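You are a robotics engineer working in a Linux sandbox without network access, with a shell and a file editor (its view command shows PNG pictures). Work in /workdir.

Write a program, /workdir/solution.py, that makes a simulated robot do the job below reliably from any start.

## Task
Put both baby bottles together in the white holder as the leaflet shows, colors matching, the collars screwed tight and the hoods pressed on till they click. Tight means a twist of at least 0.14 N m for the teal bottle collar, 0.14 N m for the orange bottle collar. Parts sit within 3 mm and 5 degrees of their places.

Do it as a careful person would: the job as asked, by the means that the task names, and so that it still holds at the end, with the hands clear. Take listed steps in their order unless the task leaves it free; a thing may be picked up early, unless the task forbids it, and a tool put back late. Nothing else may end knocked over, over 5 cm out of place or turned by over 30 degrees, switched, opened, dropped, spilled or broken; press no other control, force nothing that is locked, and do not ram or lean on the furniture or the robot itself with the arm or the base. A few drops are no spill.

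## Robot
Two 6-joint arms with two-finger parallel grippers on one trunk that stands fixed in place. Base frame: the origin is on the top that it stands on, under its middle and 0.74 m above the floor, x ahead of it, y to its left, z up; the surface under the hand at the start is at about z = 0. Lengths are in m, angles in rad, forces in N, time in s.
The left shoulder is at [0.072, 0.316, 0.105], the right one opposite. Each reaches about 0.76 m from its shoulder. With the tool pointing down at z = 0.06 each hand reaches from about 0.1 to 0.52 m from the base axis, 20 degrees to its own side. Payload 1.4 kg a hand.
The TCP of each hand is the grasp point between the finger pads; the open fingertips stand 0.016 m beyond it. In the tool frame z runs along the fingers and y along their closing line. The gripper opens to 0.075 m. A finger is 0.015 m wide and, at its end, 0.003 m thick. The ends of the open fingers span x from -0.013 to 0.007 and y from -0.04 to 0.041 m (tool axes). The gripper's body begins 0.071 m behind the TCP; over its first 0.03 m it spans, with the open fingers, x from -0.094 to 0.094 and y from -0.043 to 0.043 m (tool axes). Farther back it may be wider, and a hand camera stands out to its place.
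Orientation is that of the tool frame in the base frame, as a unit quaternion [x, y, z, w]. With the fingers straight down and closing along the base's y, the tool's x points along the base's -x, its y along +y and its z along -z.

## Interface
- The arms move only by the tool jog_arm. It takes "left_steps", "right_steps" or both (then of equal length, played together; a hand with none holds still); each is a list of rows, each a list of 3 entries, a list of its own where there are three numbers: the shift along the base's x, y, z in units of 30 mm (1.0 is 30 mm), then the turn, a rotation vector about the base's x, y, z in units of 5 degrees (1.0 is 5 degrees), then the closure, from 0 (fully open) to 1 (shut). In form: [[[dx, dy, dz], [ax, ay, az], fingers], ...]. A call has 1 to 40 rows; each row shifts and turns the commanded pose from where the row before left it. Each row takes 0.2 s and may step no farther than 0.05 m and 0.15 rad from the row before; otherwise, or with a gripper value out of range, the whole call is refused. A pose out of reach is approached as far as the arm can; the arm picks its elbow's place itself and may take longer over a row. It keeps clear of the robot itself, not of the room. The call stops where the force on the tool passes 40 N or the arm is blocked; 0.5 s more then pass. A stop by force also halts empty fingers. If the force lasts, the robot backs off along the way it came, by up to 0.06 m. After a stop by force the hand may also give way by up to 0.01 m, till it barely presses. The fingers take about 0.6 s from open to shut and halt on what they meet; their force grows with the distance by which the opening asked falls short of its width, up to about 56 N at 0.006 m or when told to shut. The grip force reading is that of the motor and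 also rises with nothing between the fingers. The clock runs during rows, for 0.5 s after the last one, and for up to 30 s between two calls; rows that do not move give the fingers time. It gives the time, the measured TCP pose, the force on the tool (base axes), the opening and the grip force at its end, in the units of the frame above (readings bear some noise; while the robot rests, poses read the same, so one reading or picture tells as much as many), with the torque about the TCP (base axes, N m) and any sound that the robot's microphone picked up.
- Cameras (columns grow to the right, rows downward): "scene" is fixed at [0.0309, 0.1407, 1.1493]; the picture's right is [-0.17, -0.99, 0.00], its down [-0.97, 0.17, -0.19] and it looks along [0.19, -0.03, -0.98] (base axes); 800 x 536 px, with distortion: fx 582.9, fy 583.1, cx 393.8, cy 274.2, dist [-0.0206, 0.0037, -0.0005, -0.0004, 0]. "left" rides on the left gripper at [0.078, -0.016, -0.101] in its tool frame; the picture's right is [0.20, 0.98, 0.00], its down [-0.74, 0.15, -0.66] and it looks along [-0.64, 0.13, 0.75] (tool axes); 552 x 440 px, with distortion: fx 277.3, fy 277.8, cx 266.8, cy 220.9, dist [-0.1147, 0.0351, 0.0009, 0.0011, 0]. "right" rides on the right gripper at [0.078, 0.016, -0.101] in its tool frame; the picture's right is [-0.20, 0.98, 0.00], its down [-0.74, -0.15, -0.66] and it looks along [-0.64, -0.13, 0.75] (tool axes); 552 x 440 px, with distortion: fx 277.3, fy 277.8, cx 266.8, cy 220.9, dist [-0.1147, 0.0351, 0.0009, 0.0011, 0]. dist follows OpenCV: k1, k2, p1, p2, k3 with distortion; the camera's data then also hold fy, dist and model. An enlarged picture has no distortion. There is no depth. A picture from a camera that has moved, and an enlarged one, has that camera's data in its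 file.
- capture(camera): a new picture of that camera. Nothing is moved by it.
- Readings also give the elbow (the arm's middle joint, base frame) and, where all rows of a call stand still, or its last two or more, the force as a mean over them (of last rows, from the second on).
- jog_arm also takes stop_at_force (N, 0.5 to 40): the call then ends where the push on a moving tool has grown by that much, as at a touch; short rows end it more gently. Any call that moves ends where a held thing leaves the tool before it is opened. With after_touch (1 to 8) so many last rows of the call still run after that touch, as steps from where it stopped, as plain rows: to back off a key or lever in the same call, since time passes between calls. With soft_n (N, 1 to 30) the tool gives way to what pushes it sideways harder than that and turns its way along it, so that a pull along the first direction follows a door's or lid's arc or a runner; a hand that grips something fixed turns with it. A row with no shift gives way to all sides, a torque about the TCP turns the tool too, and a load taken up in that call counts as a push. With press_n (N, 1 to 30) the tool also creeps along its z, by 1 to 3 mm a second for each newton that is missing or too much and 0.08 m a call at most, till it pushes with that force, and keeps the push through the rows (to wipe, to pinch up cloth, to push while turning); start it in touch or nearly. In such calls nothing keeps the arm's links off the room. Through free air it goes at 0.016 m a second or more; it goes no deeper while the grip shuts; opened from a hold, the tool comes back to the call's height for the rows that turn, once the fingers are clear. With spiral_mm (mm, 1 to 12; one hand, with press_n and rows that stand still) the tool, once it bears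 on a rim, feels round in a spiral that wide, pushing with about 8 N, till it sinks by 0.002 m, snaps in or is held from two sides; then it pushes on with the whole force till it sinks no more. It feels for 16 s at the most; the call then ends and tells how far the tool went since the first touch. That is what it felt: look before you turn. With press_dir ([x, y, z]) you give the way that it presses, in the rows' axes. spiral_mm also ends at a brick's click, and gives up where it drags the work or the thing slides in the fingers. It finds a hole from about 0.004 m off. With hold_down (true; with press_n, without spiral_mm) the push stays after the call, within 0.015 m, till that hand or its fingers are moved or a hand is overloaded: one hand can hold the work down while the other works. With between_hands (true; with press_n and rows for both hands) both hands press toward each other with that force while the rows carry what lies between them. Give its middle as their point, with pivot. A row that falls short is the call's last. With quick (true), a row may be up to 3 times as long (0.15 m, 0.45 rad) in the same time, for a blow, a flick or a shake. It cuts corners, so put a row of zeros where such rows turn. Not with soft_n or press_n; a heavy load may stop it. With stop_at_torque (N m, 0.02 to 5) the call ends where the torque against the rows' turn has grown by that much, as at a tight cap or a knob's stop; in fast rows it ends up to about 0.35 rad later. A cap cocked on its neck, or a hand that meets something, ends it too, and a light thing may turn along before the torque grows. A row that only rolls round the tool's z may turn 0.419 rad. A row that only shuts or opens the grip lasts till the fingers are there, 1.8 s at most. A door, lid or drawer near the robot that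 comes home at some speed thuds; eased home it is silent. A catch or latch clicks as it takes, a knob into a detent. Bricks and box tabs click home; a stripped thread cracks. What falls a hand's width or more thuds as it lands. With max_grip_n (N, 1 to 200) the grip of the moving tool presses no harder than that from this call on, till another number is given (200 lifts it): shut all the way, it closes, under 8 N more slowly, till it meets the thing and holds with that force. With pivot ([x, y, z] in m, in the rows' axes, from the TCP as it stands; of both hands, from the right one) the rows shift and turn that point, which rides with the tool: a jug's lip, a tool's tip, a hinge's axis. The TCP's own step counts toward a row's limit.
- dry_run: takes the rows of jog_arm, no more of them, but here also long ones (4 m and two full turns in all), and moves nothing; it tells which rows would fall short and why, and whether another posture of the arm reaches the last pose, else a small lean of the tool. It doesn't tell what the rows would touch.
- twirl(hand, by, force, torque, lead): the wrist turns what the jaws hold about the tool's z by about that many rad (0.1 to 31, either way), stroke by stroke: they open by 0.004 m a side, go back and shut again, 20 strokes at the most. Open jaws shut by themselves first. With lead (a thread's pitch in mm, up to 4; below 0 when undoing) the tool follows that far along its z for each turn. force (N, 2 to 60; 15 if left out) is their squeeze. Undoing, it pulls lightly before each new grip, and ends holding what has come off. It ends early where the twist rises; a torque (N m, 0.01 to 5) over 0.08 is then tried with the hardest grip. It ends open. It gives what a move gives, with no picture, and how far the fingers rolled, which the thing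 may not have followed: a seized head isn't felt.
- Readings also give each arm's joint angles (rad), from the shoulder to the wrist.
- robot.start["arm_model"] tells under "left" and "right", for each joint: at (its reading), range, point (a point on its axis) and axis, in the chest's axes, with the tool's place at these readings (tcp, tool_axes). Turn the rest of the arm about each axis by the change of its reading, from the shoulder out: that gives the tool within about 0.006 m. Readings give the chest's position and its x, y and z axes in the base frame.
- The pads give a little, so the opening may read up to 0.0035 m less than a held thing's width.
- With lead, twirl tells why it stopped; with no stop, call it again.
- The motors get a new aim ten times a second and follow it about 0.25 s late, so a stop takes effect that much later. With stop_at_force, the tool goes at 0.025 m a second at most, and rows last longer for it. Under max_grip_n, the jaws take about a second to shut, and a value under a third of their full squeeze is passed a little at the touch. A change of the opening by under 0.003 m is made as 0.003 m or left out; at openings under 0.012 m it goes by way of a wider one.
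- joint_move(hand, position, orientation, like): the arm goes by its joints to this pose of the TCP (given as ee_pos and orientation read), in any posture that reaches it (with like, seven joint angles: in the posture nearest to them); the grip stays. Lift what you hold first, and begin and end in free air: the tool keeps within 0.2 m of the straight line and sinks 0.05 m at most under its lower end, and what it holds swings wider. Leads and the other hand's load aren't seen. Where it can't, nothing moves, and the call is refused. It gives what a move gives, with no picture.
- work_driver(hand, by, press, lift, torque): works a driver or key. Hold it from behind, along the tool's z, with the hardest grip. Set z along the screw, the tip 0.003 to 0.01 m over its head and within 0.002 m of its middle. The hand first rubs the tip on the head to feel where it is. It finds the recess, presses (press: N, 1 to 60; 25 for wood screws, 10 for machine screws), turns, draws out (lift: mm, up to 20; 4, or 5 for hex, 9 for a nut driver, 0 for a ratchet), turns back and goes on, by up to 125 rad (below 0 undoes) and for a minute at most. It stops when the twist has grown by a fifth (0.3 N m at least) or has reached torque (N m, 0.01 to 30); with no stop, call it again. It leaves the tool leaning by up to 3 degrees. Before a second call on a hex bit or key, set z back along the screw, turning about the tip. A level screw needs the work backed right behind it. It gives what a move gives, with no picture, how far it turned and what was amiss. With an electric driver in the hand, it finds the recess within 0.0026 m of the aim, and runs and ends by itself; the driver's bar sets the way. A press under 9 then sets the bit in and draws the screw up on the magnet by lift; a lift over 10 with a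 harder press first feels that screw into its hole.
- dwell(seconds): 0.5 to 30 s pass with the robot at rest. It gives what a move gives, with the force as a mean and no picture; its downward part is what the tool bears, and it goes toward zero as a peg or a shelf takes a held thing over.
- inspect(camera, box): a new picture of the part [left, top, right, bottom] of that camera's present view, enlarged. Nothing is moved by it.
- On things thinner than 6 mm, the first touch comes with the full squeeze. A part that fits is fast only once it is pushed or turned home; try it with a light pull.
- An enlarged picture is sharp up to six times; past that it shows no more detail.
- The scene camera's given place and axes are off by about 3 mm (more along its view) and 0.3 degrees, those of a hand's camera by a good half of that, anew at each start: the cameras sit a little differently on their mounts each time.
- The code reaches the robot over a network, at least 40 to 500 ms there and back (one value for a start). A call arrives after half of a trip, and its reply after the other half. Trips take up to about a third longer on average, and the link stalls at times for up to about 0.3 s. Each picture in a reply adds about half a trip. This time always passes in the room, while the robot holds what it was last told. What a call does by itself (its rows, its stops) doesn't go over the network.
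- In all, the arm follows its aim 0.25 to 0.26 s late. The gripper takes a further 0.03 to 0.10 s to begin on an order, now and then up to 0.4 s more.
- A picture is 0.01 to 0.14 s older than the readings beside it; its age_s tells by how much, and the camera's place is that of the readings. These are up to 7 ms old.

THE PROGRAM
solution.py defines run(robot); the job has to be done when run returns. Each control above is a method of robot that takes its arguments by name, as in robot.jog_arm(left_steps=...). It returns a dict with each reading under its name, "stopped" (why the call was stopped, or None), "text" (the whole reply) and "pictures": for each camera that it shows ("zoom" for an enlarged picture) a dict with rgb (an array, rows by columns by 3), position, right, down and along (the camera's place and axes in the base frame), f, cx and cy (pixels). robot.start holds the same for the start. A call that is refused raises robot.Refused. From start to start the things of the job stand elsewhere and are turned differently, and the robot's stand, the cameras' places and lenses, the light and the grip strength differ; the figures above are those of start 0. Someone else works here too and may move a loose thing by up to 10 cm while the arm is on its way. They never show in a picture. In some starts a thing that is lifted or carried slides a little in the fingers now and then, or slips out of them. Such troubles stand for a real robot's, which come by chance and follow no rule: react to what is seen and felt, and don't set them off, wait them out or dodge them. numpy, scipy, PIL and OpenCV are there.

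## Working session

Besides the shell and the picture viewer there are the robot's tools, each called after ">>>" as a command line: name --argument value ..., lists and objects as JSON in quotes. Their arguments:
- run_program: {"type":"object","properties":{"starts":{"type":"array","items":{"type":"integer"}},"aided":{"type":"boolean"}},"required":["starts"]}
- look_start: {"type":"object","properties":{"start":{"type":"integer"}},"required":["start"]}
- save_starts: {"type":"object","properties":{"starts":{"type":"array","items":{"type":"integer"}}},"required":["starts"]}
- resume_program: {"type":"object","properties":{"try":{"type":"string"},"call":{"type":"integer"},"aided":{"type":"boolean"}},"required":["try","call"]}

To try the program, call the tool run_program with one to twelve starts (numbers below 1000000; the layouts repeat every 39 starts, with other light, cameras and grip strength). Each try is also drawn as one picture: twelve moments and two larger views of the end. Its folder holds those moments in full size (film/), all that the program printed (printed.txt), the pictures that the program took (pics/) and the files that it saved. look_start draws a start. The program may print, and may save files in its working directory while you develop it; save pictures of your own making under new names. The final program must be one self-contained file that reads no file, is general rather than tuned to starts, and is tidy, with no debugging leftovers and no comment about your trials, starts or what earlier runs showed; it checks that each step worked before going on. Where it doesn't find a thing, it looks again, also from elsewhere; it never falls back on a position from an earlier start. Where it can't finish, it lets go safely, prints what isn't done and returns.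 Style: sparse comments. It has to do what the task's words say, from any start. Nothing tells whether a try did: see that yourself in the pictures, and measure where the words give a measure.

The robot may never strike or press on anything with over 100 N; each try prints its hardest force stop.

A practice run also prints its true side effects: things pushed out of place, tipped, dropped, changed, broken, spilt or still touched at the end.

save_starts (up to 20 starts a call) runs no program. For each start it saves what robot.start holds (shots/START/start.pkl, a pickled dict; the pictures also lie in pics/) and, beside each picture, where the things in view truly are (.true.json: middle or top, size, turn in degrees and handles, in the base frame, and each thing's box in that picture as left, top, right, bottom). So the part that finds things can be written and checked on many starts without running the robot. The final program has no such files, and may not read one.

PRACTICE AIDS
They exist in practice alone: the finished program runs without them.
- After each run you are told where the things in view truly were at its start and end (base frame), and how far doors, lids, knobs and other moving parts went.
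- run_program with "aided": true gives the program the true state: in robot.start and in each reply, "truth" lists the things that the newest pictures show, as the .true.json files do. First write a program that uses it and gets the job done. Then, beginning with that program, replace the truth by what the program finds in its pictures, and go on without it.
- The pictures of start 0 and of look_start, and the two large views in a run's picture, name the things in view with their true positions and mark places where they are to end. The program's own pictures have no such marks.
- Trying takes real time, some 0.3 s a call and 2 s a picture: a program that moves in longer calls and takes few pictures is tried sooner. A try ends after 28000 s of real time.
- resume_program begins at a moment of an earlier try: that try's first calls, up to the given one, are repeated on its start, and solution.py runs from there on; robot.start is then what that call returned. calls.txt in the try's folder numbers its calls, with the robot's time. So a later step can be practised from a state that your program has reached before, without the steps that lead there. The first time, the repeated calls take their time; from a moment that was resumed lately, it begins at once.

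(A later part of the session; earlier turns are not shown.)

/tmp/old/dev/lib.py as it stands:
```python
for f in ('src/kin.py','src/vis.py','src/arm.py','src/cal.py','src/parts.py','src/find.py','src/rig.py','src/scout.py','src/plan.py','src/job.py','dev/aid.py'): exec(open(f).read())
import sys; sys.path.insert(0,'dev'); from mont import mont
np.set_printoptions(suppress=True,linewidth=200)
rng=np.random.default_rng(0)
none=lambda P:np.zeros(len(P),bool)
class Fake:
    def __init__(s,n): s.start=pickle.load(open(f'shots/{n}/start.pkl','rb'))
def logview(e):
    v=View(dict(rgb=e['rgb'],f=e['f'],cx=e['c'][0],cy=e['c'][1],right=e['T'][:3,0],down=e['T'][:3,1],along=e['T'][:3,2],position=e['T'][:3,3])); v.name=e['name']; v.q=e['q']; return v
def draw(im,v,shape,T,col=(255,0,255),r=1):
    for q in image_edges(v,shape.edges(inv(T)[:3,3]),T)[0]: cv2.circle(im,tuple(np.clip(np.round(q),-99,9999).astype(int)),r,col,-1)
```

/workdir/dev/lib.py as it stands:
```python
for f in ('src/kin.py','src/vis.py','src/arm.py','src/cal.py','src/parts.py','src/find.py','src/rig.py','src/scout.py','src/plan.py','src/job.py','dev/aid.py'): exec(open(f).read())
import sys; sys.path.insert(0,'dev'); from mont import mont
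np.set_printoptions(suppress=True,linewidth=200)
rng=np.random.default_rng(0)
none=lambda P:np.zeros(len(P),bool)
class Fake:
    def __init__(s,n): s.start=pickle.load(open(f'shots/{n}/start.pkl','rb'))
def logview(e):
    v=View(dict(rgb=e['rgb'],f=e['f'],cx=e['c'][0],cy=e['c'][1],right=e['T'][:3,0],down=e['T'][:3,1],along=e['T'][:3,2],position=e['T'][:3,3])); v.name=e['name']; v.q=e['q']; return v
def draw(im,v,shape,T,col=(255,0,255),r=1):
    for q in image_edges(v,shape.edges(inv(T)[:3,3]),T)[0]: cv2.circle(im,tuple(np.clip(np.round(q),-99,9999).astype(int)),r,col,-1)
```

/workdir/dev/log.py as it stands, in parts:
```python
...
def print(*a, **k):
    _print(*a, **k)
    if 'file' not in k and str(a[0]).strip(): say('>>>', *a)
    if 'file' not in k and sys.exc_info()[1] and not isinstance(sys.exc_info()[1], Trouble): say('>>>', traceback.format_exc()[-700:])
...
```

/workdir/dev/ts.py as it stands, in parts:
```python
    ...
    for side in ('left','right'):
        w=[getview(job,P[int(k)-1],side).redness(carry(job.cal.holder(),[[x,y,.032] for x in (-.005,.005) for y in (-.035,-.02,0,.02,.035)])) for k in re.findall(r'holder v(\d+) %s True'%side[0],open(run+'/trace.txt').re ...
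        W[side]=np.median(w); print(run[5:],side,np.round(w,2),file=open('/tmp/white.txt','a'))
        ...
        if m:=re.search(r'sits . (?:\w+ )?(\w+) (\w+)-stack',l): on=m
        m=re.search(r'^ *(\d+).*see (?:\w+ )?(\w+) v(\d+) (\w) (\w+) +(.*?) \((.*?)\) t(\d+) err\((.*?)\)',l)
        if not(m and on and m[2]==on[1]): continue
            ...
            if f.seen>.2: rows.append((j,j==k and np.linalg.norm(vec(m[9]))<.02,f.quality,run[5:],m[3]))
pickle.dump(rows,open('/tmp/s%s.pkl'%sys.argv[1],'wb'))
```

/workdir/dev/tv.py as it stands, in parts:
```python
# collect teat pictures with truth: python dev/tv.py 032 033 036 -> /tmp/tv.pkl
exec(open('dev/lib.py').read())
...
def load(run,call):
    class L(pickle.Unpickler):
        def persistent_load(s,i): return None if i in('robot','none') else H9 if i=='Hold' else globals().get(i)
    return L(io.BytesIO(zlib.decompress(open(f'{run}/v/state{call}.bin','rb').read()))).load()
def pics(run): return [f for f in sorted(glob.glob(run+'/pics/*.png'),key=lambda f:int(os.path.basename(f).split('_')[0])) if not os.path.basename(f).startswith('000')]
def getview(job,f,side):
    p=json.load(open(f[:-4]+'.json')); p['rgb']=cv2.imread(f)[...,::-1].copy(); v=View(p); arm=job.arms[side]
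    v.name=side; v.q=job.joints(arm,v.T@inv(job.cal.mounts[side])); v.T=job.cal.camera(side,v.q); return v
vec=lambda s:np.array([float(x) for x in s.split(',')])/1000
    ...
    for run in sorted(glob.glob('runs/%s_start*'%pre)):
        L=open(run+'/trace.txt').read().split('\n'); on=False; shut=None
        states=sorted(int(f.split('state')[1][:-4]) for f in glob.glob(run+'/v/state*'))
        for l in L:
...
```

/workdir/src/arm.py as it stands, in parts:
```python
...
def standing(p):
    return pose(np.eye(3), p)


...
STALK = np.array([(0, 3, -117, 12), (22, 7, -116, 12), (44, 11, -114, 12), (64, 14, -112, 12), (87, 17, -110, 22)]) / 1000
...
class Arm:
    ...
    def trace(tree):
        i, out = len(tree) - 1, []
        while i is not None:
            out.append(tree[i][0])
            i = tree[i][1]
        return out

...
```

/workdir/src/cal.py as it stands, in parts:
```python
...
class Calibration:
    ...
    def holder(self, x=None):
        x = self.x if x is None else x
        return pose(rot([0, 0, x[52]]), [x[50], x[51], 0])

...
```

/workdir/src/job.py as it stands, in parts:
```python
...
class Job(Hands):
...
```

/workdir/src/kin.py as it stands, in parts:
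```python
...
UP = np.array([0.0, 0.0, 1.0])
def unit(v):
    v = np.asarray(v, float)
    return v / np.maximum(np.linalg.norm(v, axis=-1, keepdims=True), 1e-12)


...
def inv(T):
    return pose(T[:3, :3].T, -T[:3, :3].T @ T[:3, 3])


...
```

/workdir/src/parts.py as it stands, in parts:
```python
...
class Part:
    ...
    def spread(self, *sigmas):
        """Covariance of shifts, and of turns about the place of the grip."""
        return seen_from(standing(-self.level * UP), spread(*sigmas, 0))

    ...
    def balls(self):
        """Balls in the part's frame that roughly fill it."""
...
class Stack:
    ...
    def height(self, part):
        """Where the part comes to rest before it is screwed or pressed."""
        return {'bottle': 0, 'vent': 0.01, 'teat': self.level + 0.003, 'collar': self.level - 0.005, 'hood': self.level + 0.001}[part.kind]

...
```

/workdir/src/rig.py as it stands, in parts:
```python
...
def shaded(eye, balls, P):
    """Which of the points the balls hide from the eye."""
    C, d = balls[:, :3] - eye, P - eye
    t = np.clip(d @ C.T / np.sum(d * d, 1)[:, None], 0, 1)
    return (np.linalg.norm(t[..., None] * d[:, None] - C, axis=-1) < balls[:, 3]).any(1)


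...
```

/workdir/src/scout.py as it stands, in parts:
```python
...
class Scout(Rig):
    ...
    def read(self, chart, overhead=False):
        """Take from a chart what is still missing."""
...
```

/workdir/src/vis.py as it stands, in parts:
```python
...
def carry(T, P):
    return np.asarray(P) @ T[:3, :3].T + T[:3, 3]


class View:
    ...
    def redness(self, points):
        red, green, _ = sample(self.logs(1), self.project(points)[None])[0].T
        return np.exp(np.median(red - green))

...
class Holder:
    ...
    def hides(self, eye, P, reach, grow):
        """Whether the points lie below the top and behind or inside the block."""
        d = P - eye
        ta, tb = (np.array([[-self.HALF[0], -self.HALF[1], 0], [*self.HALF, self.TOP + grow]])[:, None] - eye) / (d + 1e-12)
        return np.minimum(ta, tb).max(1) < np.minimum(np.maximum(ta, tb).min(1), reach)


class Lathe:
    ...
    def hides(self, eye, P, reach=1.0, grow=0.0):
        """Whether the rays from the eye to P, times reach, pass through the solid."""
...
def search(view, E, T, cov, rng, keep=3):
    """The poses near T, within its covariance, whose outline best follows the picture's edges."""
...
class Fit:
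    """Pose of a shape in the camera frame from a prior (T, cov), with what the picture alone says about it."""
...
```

```bash
cd /workdir && cat > dev/tb.py <<'E'
# is the top member there? at the line-ups and the last look of the next part
exec(open('dev/tv.py').read())
rows=[]; K=['bottle','vent','teat','collar','hood']
for run in sorted(glob.glob('runs/03[67]_start*'))[int(sys.argv[1])::2]:
    states=sorted(int(f.split('state')[1][:-4]) for f in glob.glob(run+'/v/state*')); P=pics(run); on=None; W={}; job=load(run,states[1]); txt=open(run+'/trace.txt').read()
    for side in ('left','right'):
        W[side]=np.median([getview(job,P[int(k)-1],side).redness(carry(job.cal.holder(),[[x,y,.032] for x in (-.005,.005) for y in (-.035,-.02,0,.02,.035)])) for k in re.findall(r'holder v(\d+) %s True'%side[0],txt)[:6]])
    L=txt.split('\n'); base=None
    for i,l in enumerate(L):
        if m:=re.search(r'place . (?:\w+ )?(teat|collar) (\w+)-stack',l): on=m; n=0; low=False
        if 'sits' in l or 'Trouble' in l: on=None
        if 'lower' in l: low=True
        m=re.search(r'^ *(\d+).*see (?:\w+ )?(\w+) v(\d+) (\w) (\w+) +(.*?) \((.*?)\) t(\d+) err\((.*?)\)',l)
        if not(m and on and m[2]==on[1]): continue
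        s=re.search(r'-stack v\d+ .* \((.*?)\) t',L[i+1]) if 'see' in L[i+1] else None
        st=next(s_ for s_ in Job(Fake(0)).stacks if s_.colour==on[2]); k=K.index(on[1])
        if s: base=vec(s[1])-st.parts[0].shape.height/2*UP; phase='up%d'%min(n,1); n+=1
        else: phase='low'
        job=load(run,max([s for s in states if s<=int(m[1])])); side={'l':'left','r':'right'}[m[4]]
        v=getview(job,P[int(m[3])-1],side); v.white=W[side]
        solids=[(o.shape,inv(standing(base+st.height(o)*UP))) for o in st.parts[:k-1]]+[(st.parts[k].shape,inv(standing(vec(m[7])-st.parts[k].shape.height/2*UP)))]
        hid=lambda P:np.any([shaded(v.T[:3,3],np.c_[job.arms[side].balls(v.q)][:-len(STALK)],P)]+[sh.hides(carry(b,v.T[:3,3]),carry(b,P),.985,.0005) for sh,b in solids],0)
        p=st.parts[k-1]; T=inv(v.T)@standing(base+st.height(p)*UP); near=p.spread(1.5,1.5,1.2,1,1)
        fs=[Fit(v,p.shape,T,c,hid,rng) for c in (near,near+p.spread(3,3,3,5,5))]
        f=fs[1] if fs[1].quality>max(fs[0].quality+.05,.35+.015*fs[1].surprise) and fs[1].seen>.7*fs[0].seen else fs[0]
        rows.append((p.kind,phase,round(f.quality,2),round(f.seen,2),run[5:].replace('_start','_'),m[3]))
pickle.dump(rows,open('/tmp/s%s.pkl'%sys.argv[1],'wb'))
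E
export OMP_NUM_THREADS=1; python dev/tb.py 0 & python dev/tb.py 1; wait
python - <<'F'
import pickle,numpy as np
R=pickle.load(open('/tmp/s0.pkl','rb'))+pickle.load(open('/tmp/s1.pkl','rb'))
for k in ('vent','teat'):
  for ph in ('up0','up1','low'):
    r=sorted([x[2:] for x in R if x[:2]==(k,ph)])
    print(k,ph,len(r),'median q %.2f seen %.2f'%(np.median([x[0] for x in r]),np.median([x[1] for x in r])),[(float(a),float(b),c,d) for a,b,c,d in r[:7]])
F
```

```text
vent up0 36 median q 0.96 seen 0.31 [(0.4, 0.3, '036_115', '66'), (0.48, 0.3, '037_119', '60'), (0.62, 0.4, '036_108', '80'), (0.73, 0.31, '036_114', '187'), (0.78, 0.31, '036_108', '86'), (0.83, 0.4, '037_118', '74'), (0.87, 0.35, '036_105', '62')]
vent up1 44 median q 0.99 seen 0.19 [(0.0, 0.0, '036_114', '97'), (0.51, 0.19, '036_115', '67'), (0.57, 0.22, '037_119', '61'), (0.65, 0.18, '036_114', '188'), (0.65, 0.25, '037_118', '75'), (0.69, 0.18, '037_120', '86'), (0.7, 0.3, '037_114', '113')]
vent low 23 median q 0.00 seen 0.00 [(0.0, 0.0, '037_111', '72'), (0.0, 0.0, '037_111', '83'), (0.0, 0.0, '037_112', '104'), (0.0, 0.0, '037_114', '107'), (0.0, 0.0, '037_114', '114'), (0.0, 0.0, '037_116', '75'), (0.0, 0.0, '037_116', '86')]
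teat up0 36 median q 0.75 seen 0.90 [(0.23, 0.93, '036_111', '92'), (0.24, 0.95, '036_114', '194'), (0.48, 0.84, '037_116', '123'), (0.55, 0.95, '036_105', '83'), (0.6, 0.87, '036_112', '116'), (0.6, 0.89, '037_112', '118'), (0.62, 0.88, '037_120', '92')]
teat up1 39 median q 0.89 seen 0.54 [(0.27, 0.38, '037_116', '124'), (0.28, 0.54, '036_111', '93'), (0.3, 0.56, '036_114', '195'), (0.39, 0.26, '037_111', '133'), (0.81, 0.55, '036_112', '117'), (0.81, 0.64, '036_106', '104'), (0.81, 0.65, '036_105', '84')]
teat low 37 median q 0.77 seen 0.24 [(0.19, 0.31, '037_116', '125'), (0.23, 0.29, '036_111', '94'), (0.27, 0.29, '036_114', '196'), (0.43, 0.32, '037_111', '132'), (0.48, 0.37, '036_105', '86'), (0.56, 0.29, '037_121', '95'), (0.63, 0.24, '037_119', '76')]
```

```bash
cd /workdir && cat > dev/ca.py <<'E'
exec(open('dev/tv.py').read())
kind=sys.argv[1]; rows=[]
for run in sorted(glob.glob('runs/03[02367]_start*')):
    L=open(run+'/trace.txt').read().split('\n'); P=pics(run); on=None
    for i,l in enumerate(L):
        if m:=re.search(r'place . (?:\w+ )?(\w+) (\w+)-stack',l): on=m if m[1]==kind else None; n=0
        if 'sits' in l or 'Trouble' in l: on=None
        if on and 'lower' in l:
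            a=re.search(r'see (?:\w+ )?\w+ v(\d+) .* \((.*?)\) t\d+ err\((.*?)\)',L[i-2]); b=re.search(r'-stack v(\d+) .* \((.*?)\) t\d+ err\((.*?)\)',L[i-1])
            if a and b and n==0:
                eye=np.array(json.load(open(P[int(a[1])-1][:-4]+'.json'))['position']); d=unit((vec(a[2])-eye)*[1,1,0]); e=(vec(b[3])-vec(a[3]))*1000
                lag=vec(re.search(r'\((.*?)\)',l)[1])*1000; t=re.search(r' t(\d+) err',L[i+1])
                bad='False' in l or lag[2]>2.4 or (t and int(t[1])>2)
                rows.append((e@d,np.cross(d,e)[2],bad,run[5:],on[2]))
            n+=1
R=np.array([r[:3] for r in rows],float)
print(kind,len(R),'true offset of the part from the stack along the ray: mean %.2f sd %.2f; across %.2f %.2f'%(R[:,0].mean(),R[:,0].std(),R[:,1].mean(),R[:,1].std()))
print('caught:',[(round(float(r[0]),1),round(float(r[1]),1)) for r in rows if r[2]])
E
for k in collar teat hood vent; do python dev/ca.py $k; done
```

```text
collar 83 true offset of the part from the stack along the ray: mean -1.12 sd 0.85; across 0.04 0.81
caught: [(-2.1, -0.7), (-0.8, -1.2), (-2.0, 0.2), (-1.7, 1.4), (-0.1, 1.0), (-1.0, 0.9), (-2.2, -0.5), (-1.4, -0.0), (-2.1, 0.8), (-1.7, -1.0), (-2.1, 1.9), (-2.1, 0.7), (-2.0, 0.4), (-1.4, -0.0), (-1.3, 0.6), (-1.9, -1.2), (-0.8, -0.6), (-2.1, -0.9), (-0.7, 1.2), (-0.4, 0.9)]
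teat 86 true offset of the part from the stack along the ray: mean -0.32 sd 1.39; across -0.32 1.03
caught: [(-1.8, 0.8), (-2.2, -0.1), (-2.2, 0.1), (-2.8, -1.4), (-2.2, -0.2), (-1.7, -1.1), (-2.2, -0.3), (-2.2, -0.4), (-2.3, -2.2), (-2.0, -0.4), (0.8, -0.6), (-2.4, -2.1), (1.3, 0.6), (1.7, -2.2), (-0.5, -0.9), (-0.1, -1.0), (-0.4, 2.0), (0.5, 0.8)]
hood 78 true offset of the part from the stack along the ray: mean -0.31 sd 1.03; across -0.02 0.89
caught: [(0.0, 0.0)]
vent 87 true offset of the part from the stack along the ray: mean -1.54 sd 1.63; across -0.08 1.04
caught: [(0.0, 0.0), (-1.7, -1.5)]
```

```bash
cd /workdir && cat > dev/ca2.py <<'E'
exec(open('dev/tv.py').read())
for kind in ('vent','teat','collar','hood'):
  rows=[]
  for run in sorted(glob.glob('runs/03[02367]_start*' if kind!='teat' else 'runs/037_start*')):
    L=open(run+'/trace.txt').read().split('\n'); P=pics(run); on=None
    for i,l in enumerate(L):
        if m:=re.search(r'place . (?:\w+ )?(\w+) (\w+)-stack',l): on=m if m[1]==kind else None; n=0
        if 'sits' in l or 'Trouble' in l: on=None
        if on and 'lower' in l:
            a=re.search(r'see (?:\w+ )?\w+ v(\d+) .* \((.*?)\) t\d+ err\((.*?)\)',L[i-2]); b=re.search(r'-stack v(\d+) .* \((.*?)\) t\d+ err\((.*?)\)',L[i-1])
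            if a and b and n==0:
                eye=np.array(json.load(open(P[int(a[1])-1][:-4]+'.json'))['position']); r=vec(a[2])-eye; d=unit(r*[1,1,0]); e=(vec(a[3])-vec(b[3]))*1000
                rows.append((e@d,1000*vec(a[3])[2],1000*vec(b[3])[2],np.degrees(np.arctan2(-r[2],r@d)),np.linalg.norm(r)*1000,on[2]=='teal'))
            n+=1
  R=np.array(rows,float)
  for c in (0,1): print(kind,'teal' if c else 'orange',(R[:,5]==c).sum(),'est too far %.2f, z err part %.2f stack %.2f, ray dip %.0f, dist %.0f'%tuple(R[R[:,5]==c,:5].mean(0)))
E
python dev/ca2.py; grep -h -A12 '"teal bottle collar"' shots/0/*/000_scene.true.json shots/0/000_scene.true.json 2>/dev/null | head -30
```

```text
vent orange 43 est too far 0.95, z err part -1.00 stack -0.35, ray dip 10, dist 134
vent teal 44 est too far 2.11, z err part -0.16 stack -0.36, ray dip 7, dist 126
teat orange 9 est too far -0.36, z err part -0.22 stack 0.22, ray dip 19, dist 134
teat teal 9 est too far 0.22, z err part -0.89 stack 0.00, ray dip 12, dist 134
collar orange 40 est too far 0.97, z err part -1.10 stack -0.25, ray dip 23, dist 135
collar teal 43 est too far 1.25, z err part -1.05 stack -0.28, ray dip 21, dist 135
hood orange 39 est too far 0.42, z err part -1.36 stack -1.00, ray dip 18, dist 132
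hood teal 39 est too far 0.20, z err part -0.87 stack -0.79, ray dip 14, dist 132
{"time_s": 0.0, "things": [{"name": "bottle holder", "centre": [0.385, 0.137, 0.016], "size": [0.204, 0.1, 0.032], "yaw": -107.0, "tilt": 0, "foot_top_z": [0.0, 0.032], "box": [310, 175, 417, 238]}, {"name": "tall baby bottle", "centre": [0.329, 0.425, 0.07], "size": [0.056, 0.056, 0.14], "yaw": -85.0, "tilt": 0, "foot_top_z": [0.0, 0.14], "box": [194, 230, 241, 272]}, {"name": "long vent tube", "centre": [0.214, 0.253, 0.013], "size": [0.042, 0.042, 0.141], "yaw": -54.0, "tilt": 83, "foot_top_z": [-0.021, 0.047], "box": [296, 273, 349, 329]}, {"name": "wide teat", "centre": [0.504, 0.487, 0.019], "size": [0.042, 0.042, 0.038], "yaw": 59.0, "tilt": 0, "foot_top_z": [0.0, 0.038], "box": [178, 171, 199, 191]}, {"name": "short baby bottle", "centre": [0.224, 0.384, 0.045], "size": [0.056, 0.056, 0.09], "yaw": 131.0, "tilt": 0, "foot_top_z": [0.0, 0.09], "box": [231, 287, 268, 320]}, {"name": "short vent tube", "centre": [0.462, 0.589, 0.017], "size": [0.042, 0.042, 0.091], "yaw": 135.0, "tilt": 82, "foot_top_z": [-0.01, 0.043], "box": [115, 187, 157, 222]}, {"name": "wide teat", "centre": [0.141, 0.14, 0.019], "size": [0.042, 0.042, 0.038], "yaw": -16.0, "tilt": 0, "foot_top_z": [0.0, 0.038], "box": [372, 315, 394, 337]}, {"name": "teal bottle collar", "centre": [0.219, 0.049, 0.01], "size": [0.056, 0.056, 0.02], "yaw": 161.0, "tilt": 0, "foot_top_z": [0.0, 0.02], "box": [407, 265, 436, 294]}, {"name": "teal bottle hood", "centre": [0.256, -0.176, 0.024], "size": [0.056, 0.056, 0.048], "yaw": -146.0, "tilt": 0, "foot_top_z": [0.0, 0.048], "box": [513, 228, 543, 258]}, {"name": "orange bottle collar", "centre": [0.241, -0.085, 0.01], "size": [0.056, 0.056, 0.02], "yaw": -75.0, "tilt": 0, "foot_top_z":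 [0.0, 0.02], "box": [471, 244, 499, 272]}, {"name": "orange bottle hood", "centre": [0.434, -0.045, 0.024], "size": [0.056, 0.056, 0.048], "yaw": 85.0, "tilt": 0, "foot_top_z": [0.0, 0.048], "box": [433, 156, 461, 185]}, {"name": "pink button rim", "centre": [0.315, -0.34, 0.012], "size": [0.029, 0.028, 0.024], "yaw": -90.0, "tilt": 0, "foot_top_z": [0.0, 0.024], "box": [594, 193, 609, 208]}, {"name": "orange button rim", "centre": [0.385, -0.41, 0.012], "size": [0.035, 0.033, 0.024], "yaw": -90.0, "tilt": 0, "foot_top_z": [0.0, 0.024], "box": [621, 154, 636, 172]}, {"name": "red button rim", "centre": [0.315, -0.41, 0.012], "size": [0.035, 0.033, 0.024], "yaw": -90.0, "tilt": 0, "foot_top_z": [0.0, 0.024], "box": [625, 186, 643, 204]}, {"name": "blue button rim", "centre": [0.245, -0.34, 0.012], "size": [0.035, 0.033, 0.024], "yaw": -90.0, "tilt": 0, "foot_top_z": [0.0, 0.024], "box": [600, 225, 619, 243]}, {"name": "green button rim", "centre": [0.385, -0.48, 0.012], "size": [0.035, 0.033, 0.024], "yaw": -90.0, "tilt": 0, "foot_top_z": [0.0, 0.024], "box": [649, 154, 653, 166]}]}
```

```bash
cd /workdir && cat src/vis.py
```

```text
TINT = np.array([[-.7, .7, .2], [-.75, .45, .45], [.7, 0, -.7], [-.65, 0, .75], [0, .3, .95], [-.4, .2, .9], [0, 0, 0]])
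GREEN, TEAL, ORANGE, BLUE, WHITE, CREAM, SHADE = range(7)


def twist(x):
    return pose(rot(x[3:]), x[:3])


def untwist(T):
    return np.r_[T[:3, 3], rotvec(T[:3, :3])]


def carry(T, P):
    return np.asarray(P) @ T[:3, :3].T + T[:3, 3]


class View:
    """An undistorted picture with its camera."""
    EITHER, HUE = np.float32([0, 0.13, 0.13, 0.13, 0, 0.3, 1]), 0.8

    def __init__(self, pic):
        self.rgb, self.f, self.c = pic['rgb'], pic['f'], np.array([pic['cx'], pic['cy']])
        self.h, self.w = self.rgb.shape[:2]
        self.k = pic.get('dist')
        if self.k is not None:
            K = lambda fy: np.array([[self.f, 0, self.c[0]], [0, fy, self.c[1]], [0, 0, 1]])
            self.rgb = cv2.undistort(self.rgb, K(pic['fy']), np.asarray(self.k, float), None, K(self.f))
        u, _, vt = np.linalg.svd(np.stack([pic['right'], pic['down'], pic['along']], 1))
        self.T = pose(u @ vt, pic['position'])
        self.blurs, self.white = {}, None

    def logs(self, sigma):
        """The logarithm of the blurred picture; the last few are kept."""
        image = self.blurs.pop(sigma, None)
        if image is None:
            self.blurs = dict(list(self.blurs.items())[-2:])
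            image = self.rgb.astype(np.float32)
            cv2.GaussianBlur(image, (0, 0), sigma, image)
            image += 12
            cv2.log(image, image)
        self.blurs[sigma] = image
        return image

    def contrast(self, d, tint):
        """How strongly colour steps d (..., 3) speak for an edge of the tint; any sharp step counts a little."""
        cold = d[..., 2] - d[..., 0]
        hue = np.where(tint == WHITE, 0.7 * cold, (tint == CREAM) * self.HUE * np.abs(cold))
        either = np.maximum(self.EITHER[tint] * np.linalg.norm(d, axis=-1), hue)
        return np.maximum(np.sum(d * TINT[tint].astype(np.float32), -1), either - 0.03)

    def redness(self, points):
        red, green, _ = sample(self.logs(1), self.project(points)[None])[0].T
        return np.exp(np.median(red - green))

    def suits(self, colour, tint):
        """Whether blue is less red than this camera's white, and cream is not."""
        return self.white is None or np.where(colour[..., 0] < 0.9 * self.white * colour[..., 1], tint != CREAM, tint != BLUE)

    def edginess(self, uv, n, tint, blur):
        step = sample(self.logs(blur), uv - 1.3 * blur * n) - sample(self.logs(blur), uv + 1.3 * blur * n)
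        r = np.clip(self.contrast(step, tint), 0, None) * self.inside(uv)
        return r / (r + 0.15)

    def pixel(self, C):
        return self.f * C[..., :2] / np.maximum(C[..., 2:], 1e-3) + self.c

    def distort(self, uv):
        r2 = np.minimum(np.sum((uv - self.c) ** 2, -1, keepdims=True) / self.f ** 2, 2)
        return uv if self.k is None else self.c + (uv - self.c) * (1 + self.k[0] * r2 + self.k[1] * r2 ** 2)

    def project(self, P):
        return self.pixel(carry(inv(self.T), P))

    def inside(self, uv, edge=2):
        return (uv[..., 0] > edge) & (uv[..., 0] < self.w - 1 - edge) & (uv[..., 1] > edge) & (uv[..., 1] < self.h - 1 - edge)

    def at_height(self, uv, z):
        d = np.concatenate([(np.asarray(uv, float) - self.c) / self.f, np.ones(np.shape(uv)[:-1] + (1,))], -1) @ self.T[:3, :3].T
        return self.T[:3, 3] + d * ((z - self.T[2, 3]) / d[..., 2:])


def sample(image, uv):
    uv = uv.astype(np.float32)
    return cv2.remap(image, uv[..., 0], uv[..., 1], cv2.INTER_LINEAR, borderMode=cv2.BORDER_REPLICATE)


def circle_edge(r, z, tint, sign=1, n=48, centre=(0, 0)):
    """Edge samples: point, tangent, direction away from the tinted side, tint."""
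    a = (np.arange(n) + 0.5) * 2 * np.pi / n
    out = np.stack([np.cos(a), np.sin(a), 0 * a], 1)
    return np.c_[r * out + [centre[0], centre[1], z], np.cross(UP, out), sign * out, np.full(n, tint)]


def line_edge(a, b, out, tint, n):
    a, b = np.asarray(a, float), np.asarray(b, float)
    t = ((np.arange(n) + 0.5) / n)[:, None]
    return np.c_[a + (b - a) * t, np.tile(np.r_[unit(b - a), out, tint], (n, 1))]


class Holder:
    HALF, TOP, HOLE, RING, BORE = (0.0996, 0.0476), 0.032, 0.052, 0.0377, 0.0305

    def edges(self, eye):
        (a, b), z = self.HALF, self.TOP
        E = []
        for x, tint in ((-self.HOLE, TEAL), (self.HOLE, ORANGE)):
            E += [circle_edge(self.RING, z, tint, 1, 48, (x, 0)), circle_edge(self.BORE, z, tint, -1, 32, (x, 0))]
        for s in (-1, 1):
            if s * eye[1] < b:
                E.append(line_edge([-a, s * b, z], [a, s * b, z], [0, s, 0], WHITE, 40))
            if s * eye[0] < a:
                E.append(line_edge([s * a, -b, z], [s * a, b, z], [s, 0, 0], WHITE, 20))
        return np.vstack(E)

    def hides(self, eye, P, reach, grow):
        """Whether the points lie below the top and behind or inside the block."""
        d = P - eye
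        ta, tb = (np.array([[-self.HALF[0], -self.HALF[1], 0], [*self.HALF, self.TOP + grow]])[:, None] - eye) / (d + 1e-12)
        return np.minimum(ta, tb).max(1) < np.minimum(np.maximum(ta, tb).min(1), reach)


class Lathe:
    """A solid of revolution; profile, rings (r, z, tint, side of the tint) and the creases seen from close by in mm."""

    def __init__(self, profile, tint, rings=(), creases=()):
        P = np.array(profile, float) / 1000
        self.P = np.vstack([[0, P[0, 1]], P, [0, P[-1, 1]]])
        self.step = np.diff(self.P, axis=0)
        self.normal = unit(self.step[:, ::-1] * [1, -1])
        self.tint = np.broadcast_to(tint, len(self.step))
        self.rings, self.radius, self.height = rings, P[:, 0].max(), P[-1, 1]
        self.close = [(r, z, SHADE, 0) for r, z in creases] + [ring for ring in rings if ring[3]]

    def hides(self, eye, P, reach=1.0, grow=0.0):
        """Whether the rays from the eye to P, times reach, pass through the solid."""
        d = (P - eye)[:, None]
        keep = self.step[:, 1] > 0
        (r, z), (dr, dz) = self.P[:-1][keep].T, self.step[keep].T
        rise = np.where(np.abs(d[..., 2]) < 1e-9, 1e-9, d[..., 2])
        ta, tb = (z - eye[2]) / rise, (z + dz - eye[2]) / rise
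        lo, hi = np.maximum(np.minimum(ta, tb), 0), np.minimum(np.maximum(ta, tb), np.reshape(reach, (-1, 1)))
        r0, r1 = r + grow + dr / dz * (eye[2] - z), dr / dz * rise
        a, b, c = np.sum(d[..., :2] ** 2, -1) - r1 ** 2, d[..., :2] @ eye[:2] - r0 * r1, eye[:2] @ eye[:2] - r0 ** 2
        mid = np.clip(-b / np.where(np.abs(a) < 1e-12, 1e-12, a), lo, hi)
        least = np.minimum.reduce([(a * t + 2 * b) * t + c for t in (lo, hi, mid)])
        return ((least < 0) & (lo < hi)).any(1)

    def edges(self, eye):
        E, rho, phi = [], np.hypot(*eye[:2]) + 1e-9, np.arctan2(eye[1], eye[0])
        facing = lambda C, n: n[0] * np.sum((eye - C[:, :3]) * C[:, 6:9], 1) + n[1] * (eye[2] - C[:, 2]) > 0
        for i in range(1, len(self.step)):
            (r, z), na, nb = self.P[i], self.normal[i - 1], self.normal[i]
            if na[0] * nb[1] - na[1] * nb[0] > 0:
                C = circle_edge(r, z, min(self.tint[i - 1:i + 1]), 1, int(r / 0.0005) + 8)
                C = C[facing(C, na) != facing(C, nb)]
                C[:, 6:9] = unit(C[:, 6:9] * (na + nb)[0] + UP * (na + nb)[1])
                E.append(C)
            if nb[0] > 0 and abs(cos := (r - nb[1] * (eye[2] - z) / nb[0]) / rho) < 1:
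                for a in (phi - np.arccos(cos), phi + np.arccos(cos)):
                    spun = lambda p: [p[0] * np.cos(a), p[0] * np.sin(a), p[1]]
                    n = int(np.linalg.norm(self.step[i]) / 0.003) + 1
                    E.append(line_edge(spun(self.P[i]), spun(self.P[i + 1]), spun(nb), self.tint[i], n))
        E = np.vstack(E)
        ray = unit(E[:, :3] - eye)
        out = unit(np.cross(ray, E[:, 3:6]))
        out *= np.sign(np.sum(out * E[:, 6:9], 1))[:, None]
        E = [E[~self.hides(eye, E[:, :3] + 0.0004 * out, 3.0)]]
        for r, z, tint, side in self.close if np.linalg.norm(eye) < 0.35 else self.rings:
            C = circle_edge(r / 1000, z / 1000, tint, -1, int(r * (2 if tint != SHADE else 1)) + 8)
            if side:
                C = C[np.sum(C[:, 6:9] * unit(C[:, :3] - eye), 1) > 0.2]
                C[:, 6:9] = -side * UP
            E.append(C[~self.hides(eye, C[:, :3] + 0.0015 * unit(eye - C[:, :3]))])
        return np.vstack(E)


def image_edges(view, E, T):
    """Pixel, outward normal and camera point of edge samples E of a body at T in the camera frame."""
    C = carry(T, E[:, :3])
    uv = view.pixel(C)
    t = unit(view.pixel(C + 1e-4 * E[:, 3:6] @ T[:3, :3].T) - uv)
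    n = np.stack([t[:, 1], -t[:, 0]], 1)
    away = view.pixel(C + 1e-4 * E[:, 6:9] @ T[:3, :3].T) - uv
    return uv, n * np.where(np.sum(n * away, 1) < 0, -1, 1)[:, None], C


def responses(view, uv, n, tint, step, half):
    """Edge strength along each normal at offsets -half..half steps."""
    sigma = 1 if step < 1.5 else 2 ** round(np.log2(step * 0.6))
    s = np.arange(-half - 4, half + 5) * step
    t = np.stack([-n[:, 1], n[:, 0]], 1) * 1.5 * step
    line = uv[:, None] + n[:, None] * s[None, :, None]
    col = sum(np.exp(sample(view.logs(sigma), line + k * t[:, None])) for k in (-1, 0, 1)) / 3
    d = 2 * (col[:, 3:-5] - col[:, 5:-3]) / (col[:, :-8] + col[:, 8:])
    return view.contrast(d, tint[:, None]) * view.inside(line[:, 4:-4]) * view.suits(col[:, :-8], tint[:, None])


def find_edges(view, uv, n, tint, step, half):
    """Offset in pixels of the likeliest edge on each normal, and its weight."""
    r = responses(view, uv, n, tint, step, half)
    k = np.arange(-half, half + 1)
    peak = np.zeros_like(r, bool)
    peak[:, 1:-1] = (r[:, 1:-1] >= r[:, :-2]) & (r[:, 1:-1] > r[:, 2:])
    strength = np.clip(r, 0, None) ** 2
    strength = strength / (strength + 0.12 ** 2)
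    i = np.clip(np.argmax(peak * strength * np.exp(-(k / half) ** 2), 1), 1, 2 * half - 1)
    rows = np.arange(len(r))
    lo, mid, hi = r[rows, i - 1], r[rows, i], r[rows, i + 1]
    shift = np.clip(0.5 * (lo - hi) / np.minimum(lo - 2 * mid + hi, -1e-6), -0.5, 0.5)
    return (k[i] + shift) * step, peak[rows, i] * strength[rows, i]


def edge_jacobian(view, C, n, T):
    """Change of the normal offsets with a small twist of the body in its own frame."""
    g = np.c_[n, -np.sum(n * C[:, :2], 1) / C[:, 2]] * (view.f / C[:, 2:]) @ T[:3, :3]
    return np.c_[g, np.cross(carry(inv(T), C), g)]


def search(view, E, T, cov, rng, keep=3):
    """The poses near T, within its covariance, whose outline best follows the picture's edges."""
    E = E[::len(E) // 130 + 1]
    uv, n, C = image_edges(view, E, T)
    val, vec = np.linalg.eigh(cov)
    root = vec * np.sqrt(np.clip(val, 0, None))
    _, reach, axes = np.linalg.svd(edge_jacobian(view, C, n, T) @ root / np.sqrt(len(E)), full_matrices=False)
    blur = float(np.clip(2 ** np.round(np.log2(reach[0] / 3 + 1e-3)), 1, 8))
    active = reach > blur / 2
    Z = rng.normal(0, 1.3, (1500, 6)) * active
    for _ in range(3):
        X = Z @ axes @ root.T
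        P = view.pixel(carry(T, E[:, :3] @ np.swapaxes(rot(X[:, 3:]), 1, 2) + X[:, None, :3]))
        score = view.edginess(P, n, E[:, 9].astype(int), blur).mean(1) - 0.002 * np.sum(Z ** 2, 1)
        best = []
        for _ in range(keep):
            best.append(np.argmax(score))
            score[np.linalg.norm((Z - Z[best[-1]]) * reach, axis=1) < 2 * blur] -= 1
        Z = np.repeat(Z[best], 150, 0)
        Z += rng.normal(0, 1, Z.shape) * np.minimum(blur / (reach + 1e-6), 0.7) * (np.arange(len(Z)) % 150 > 0)[:, None]
        blur = max(blur / 2, 1.0)
    return X[best]


class Fit:
    """Pose of a shape in the camera frame from a prior (T, cov), with what the picture alone says about it."""

    def __init__(self, view, shape, T, cov, hidden, rng):
        self.view, self.shape, self.prior, self.cov, self.hidden = view, shape, T, cov + np.eye(6) * 1e-10, hidden
        self.T, self.quality, self.seen, self.surprise = T, 0.0, 0.0, 0.0
        E, share = self.visible(T)
        if len(E) >= 15:
            tries = [self.refine(x) for x in search(view, E, T, cov, rng)]
            self.T, self.quality, self.seen, self.surprise, self.info = max(tries, key=lambda t: t[1] * t[2] - 0.002 * t[3])

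    def visible(self, T):
        E = self.shape.edges(inv(T)[:3, 3])
        C = carry(T, E[:, :3])
        good = self.view.inside(self.view.pixel(C), 4) & (C[:, 2] > 0.02) & ~self.hidden(carry(self.view.T, C))
        return E[good], good.mean()

    def refine(self, x):
        stiff = np.linalg.inv(self.cov)
        for i, step in enumerate((2, 2, 1.4, 1, 1)):
            T = self.prior @ twist(x)
            if i in (0, 2):
                E, share = self.visible(T)
            if len(E) < 15:
                return T, 0.0, share, 0.0, np.zeros((6, 6))
            uv, n, C = image_edges(self.view, E, T)
            d, w = find_edges(self.view, uv, n, E[:, 9].astype(int), step, 4)
            J, dx = edge_jacobian(self.view, C, n, T), np.zeros(6)
            for scale in (2, 1.4, 1, 1):
                weight = w / (1 + ((d - J @ dx) / (1.3 * step * scale)) ** 2) ** 2
                info = J.T @ (J * weight[:, None]) / 1.5
                dx = np.linalg.solve(info + stiff, J.T @ (weight * d) / 1.5 - stiff @ x)
            x = untwist(twist(x) @ twist(dx))
        quality = np.average(np.minimum(2 * w, 1) * (np.abs(d - J @ dx) < 1.5), weights=np.where(E[:, 9] == WHITE, 0.4, 1))
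        return self.prior @ twist(x), quality, share, x @ stiff @ x, info

    def tempered(self, prior, noise):
        """Log evidence, pose and covariance under another prior, allowing for errors of that covariance in what the picture says."""
        damp = np.linalg.inv(np.eye(6) + self.info @ noise)
        pull, info = damp @ (np.linalg.inv(self.cov) + self.info) @ untwist(inv(self.prior) @ self.T), damp @ self.info
        cov = np.linalg.solve(np.eye(6) + prior @ info, prior)
        evidence = (pull @ cov @ pull - np.linalg.slogdet(np.eye(6) + prior @ info)[1]) / 2
        return evidence, self.prior @ twist(cov @ pull), (cov + cov.T) / 2
```

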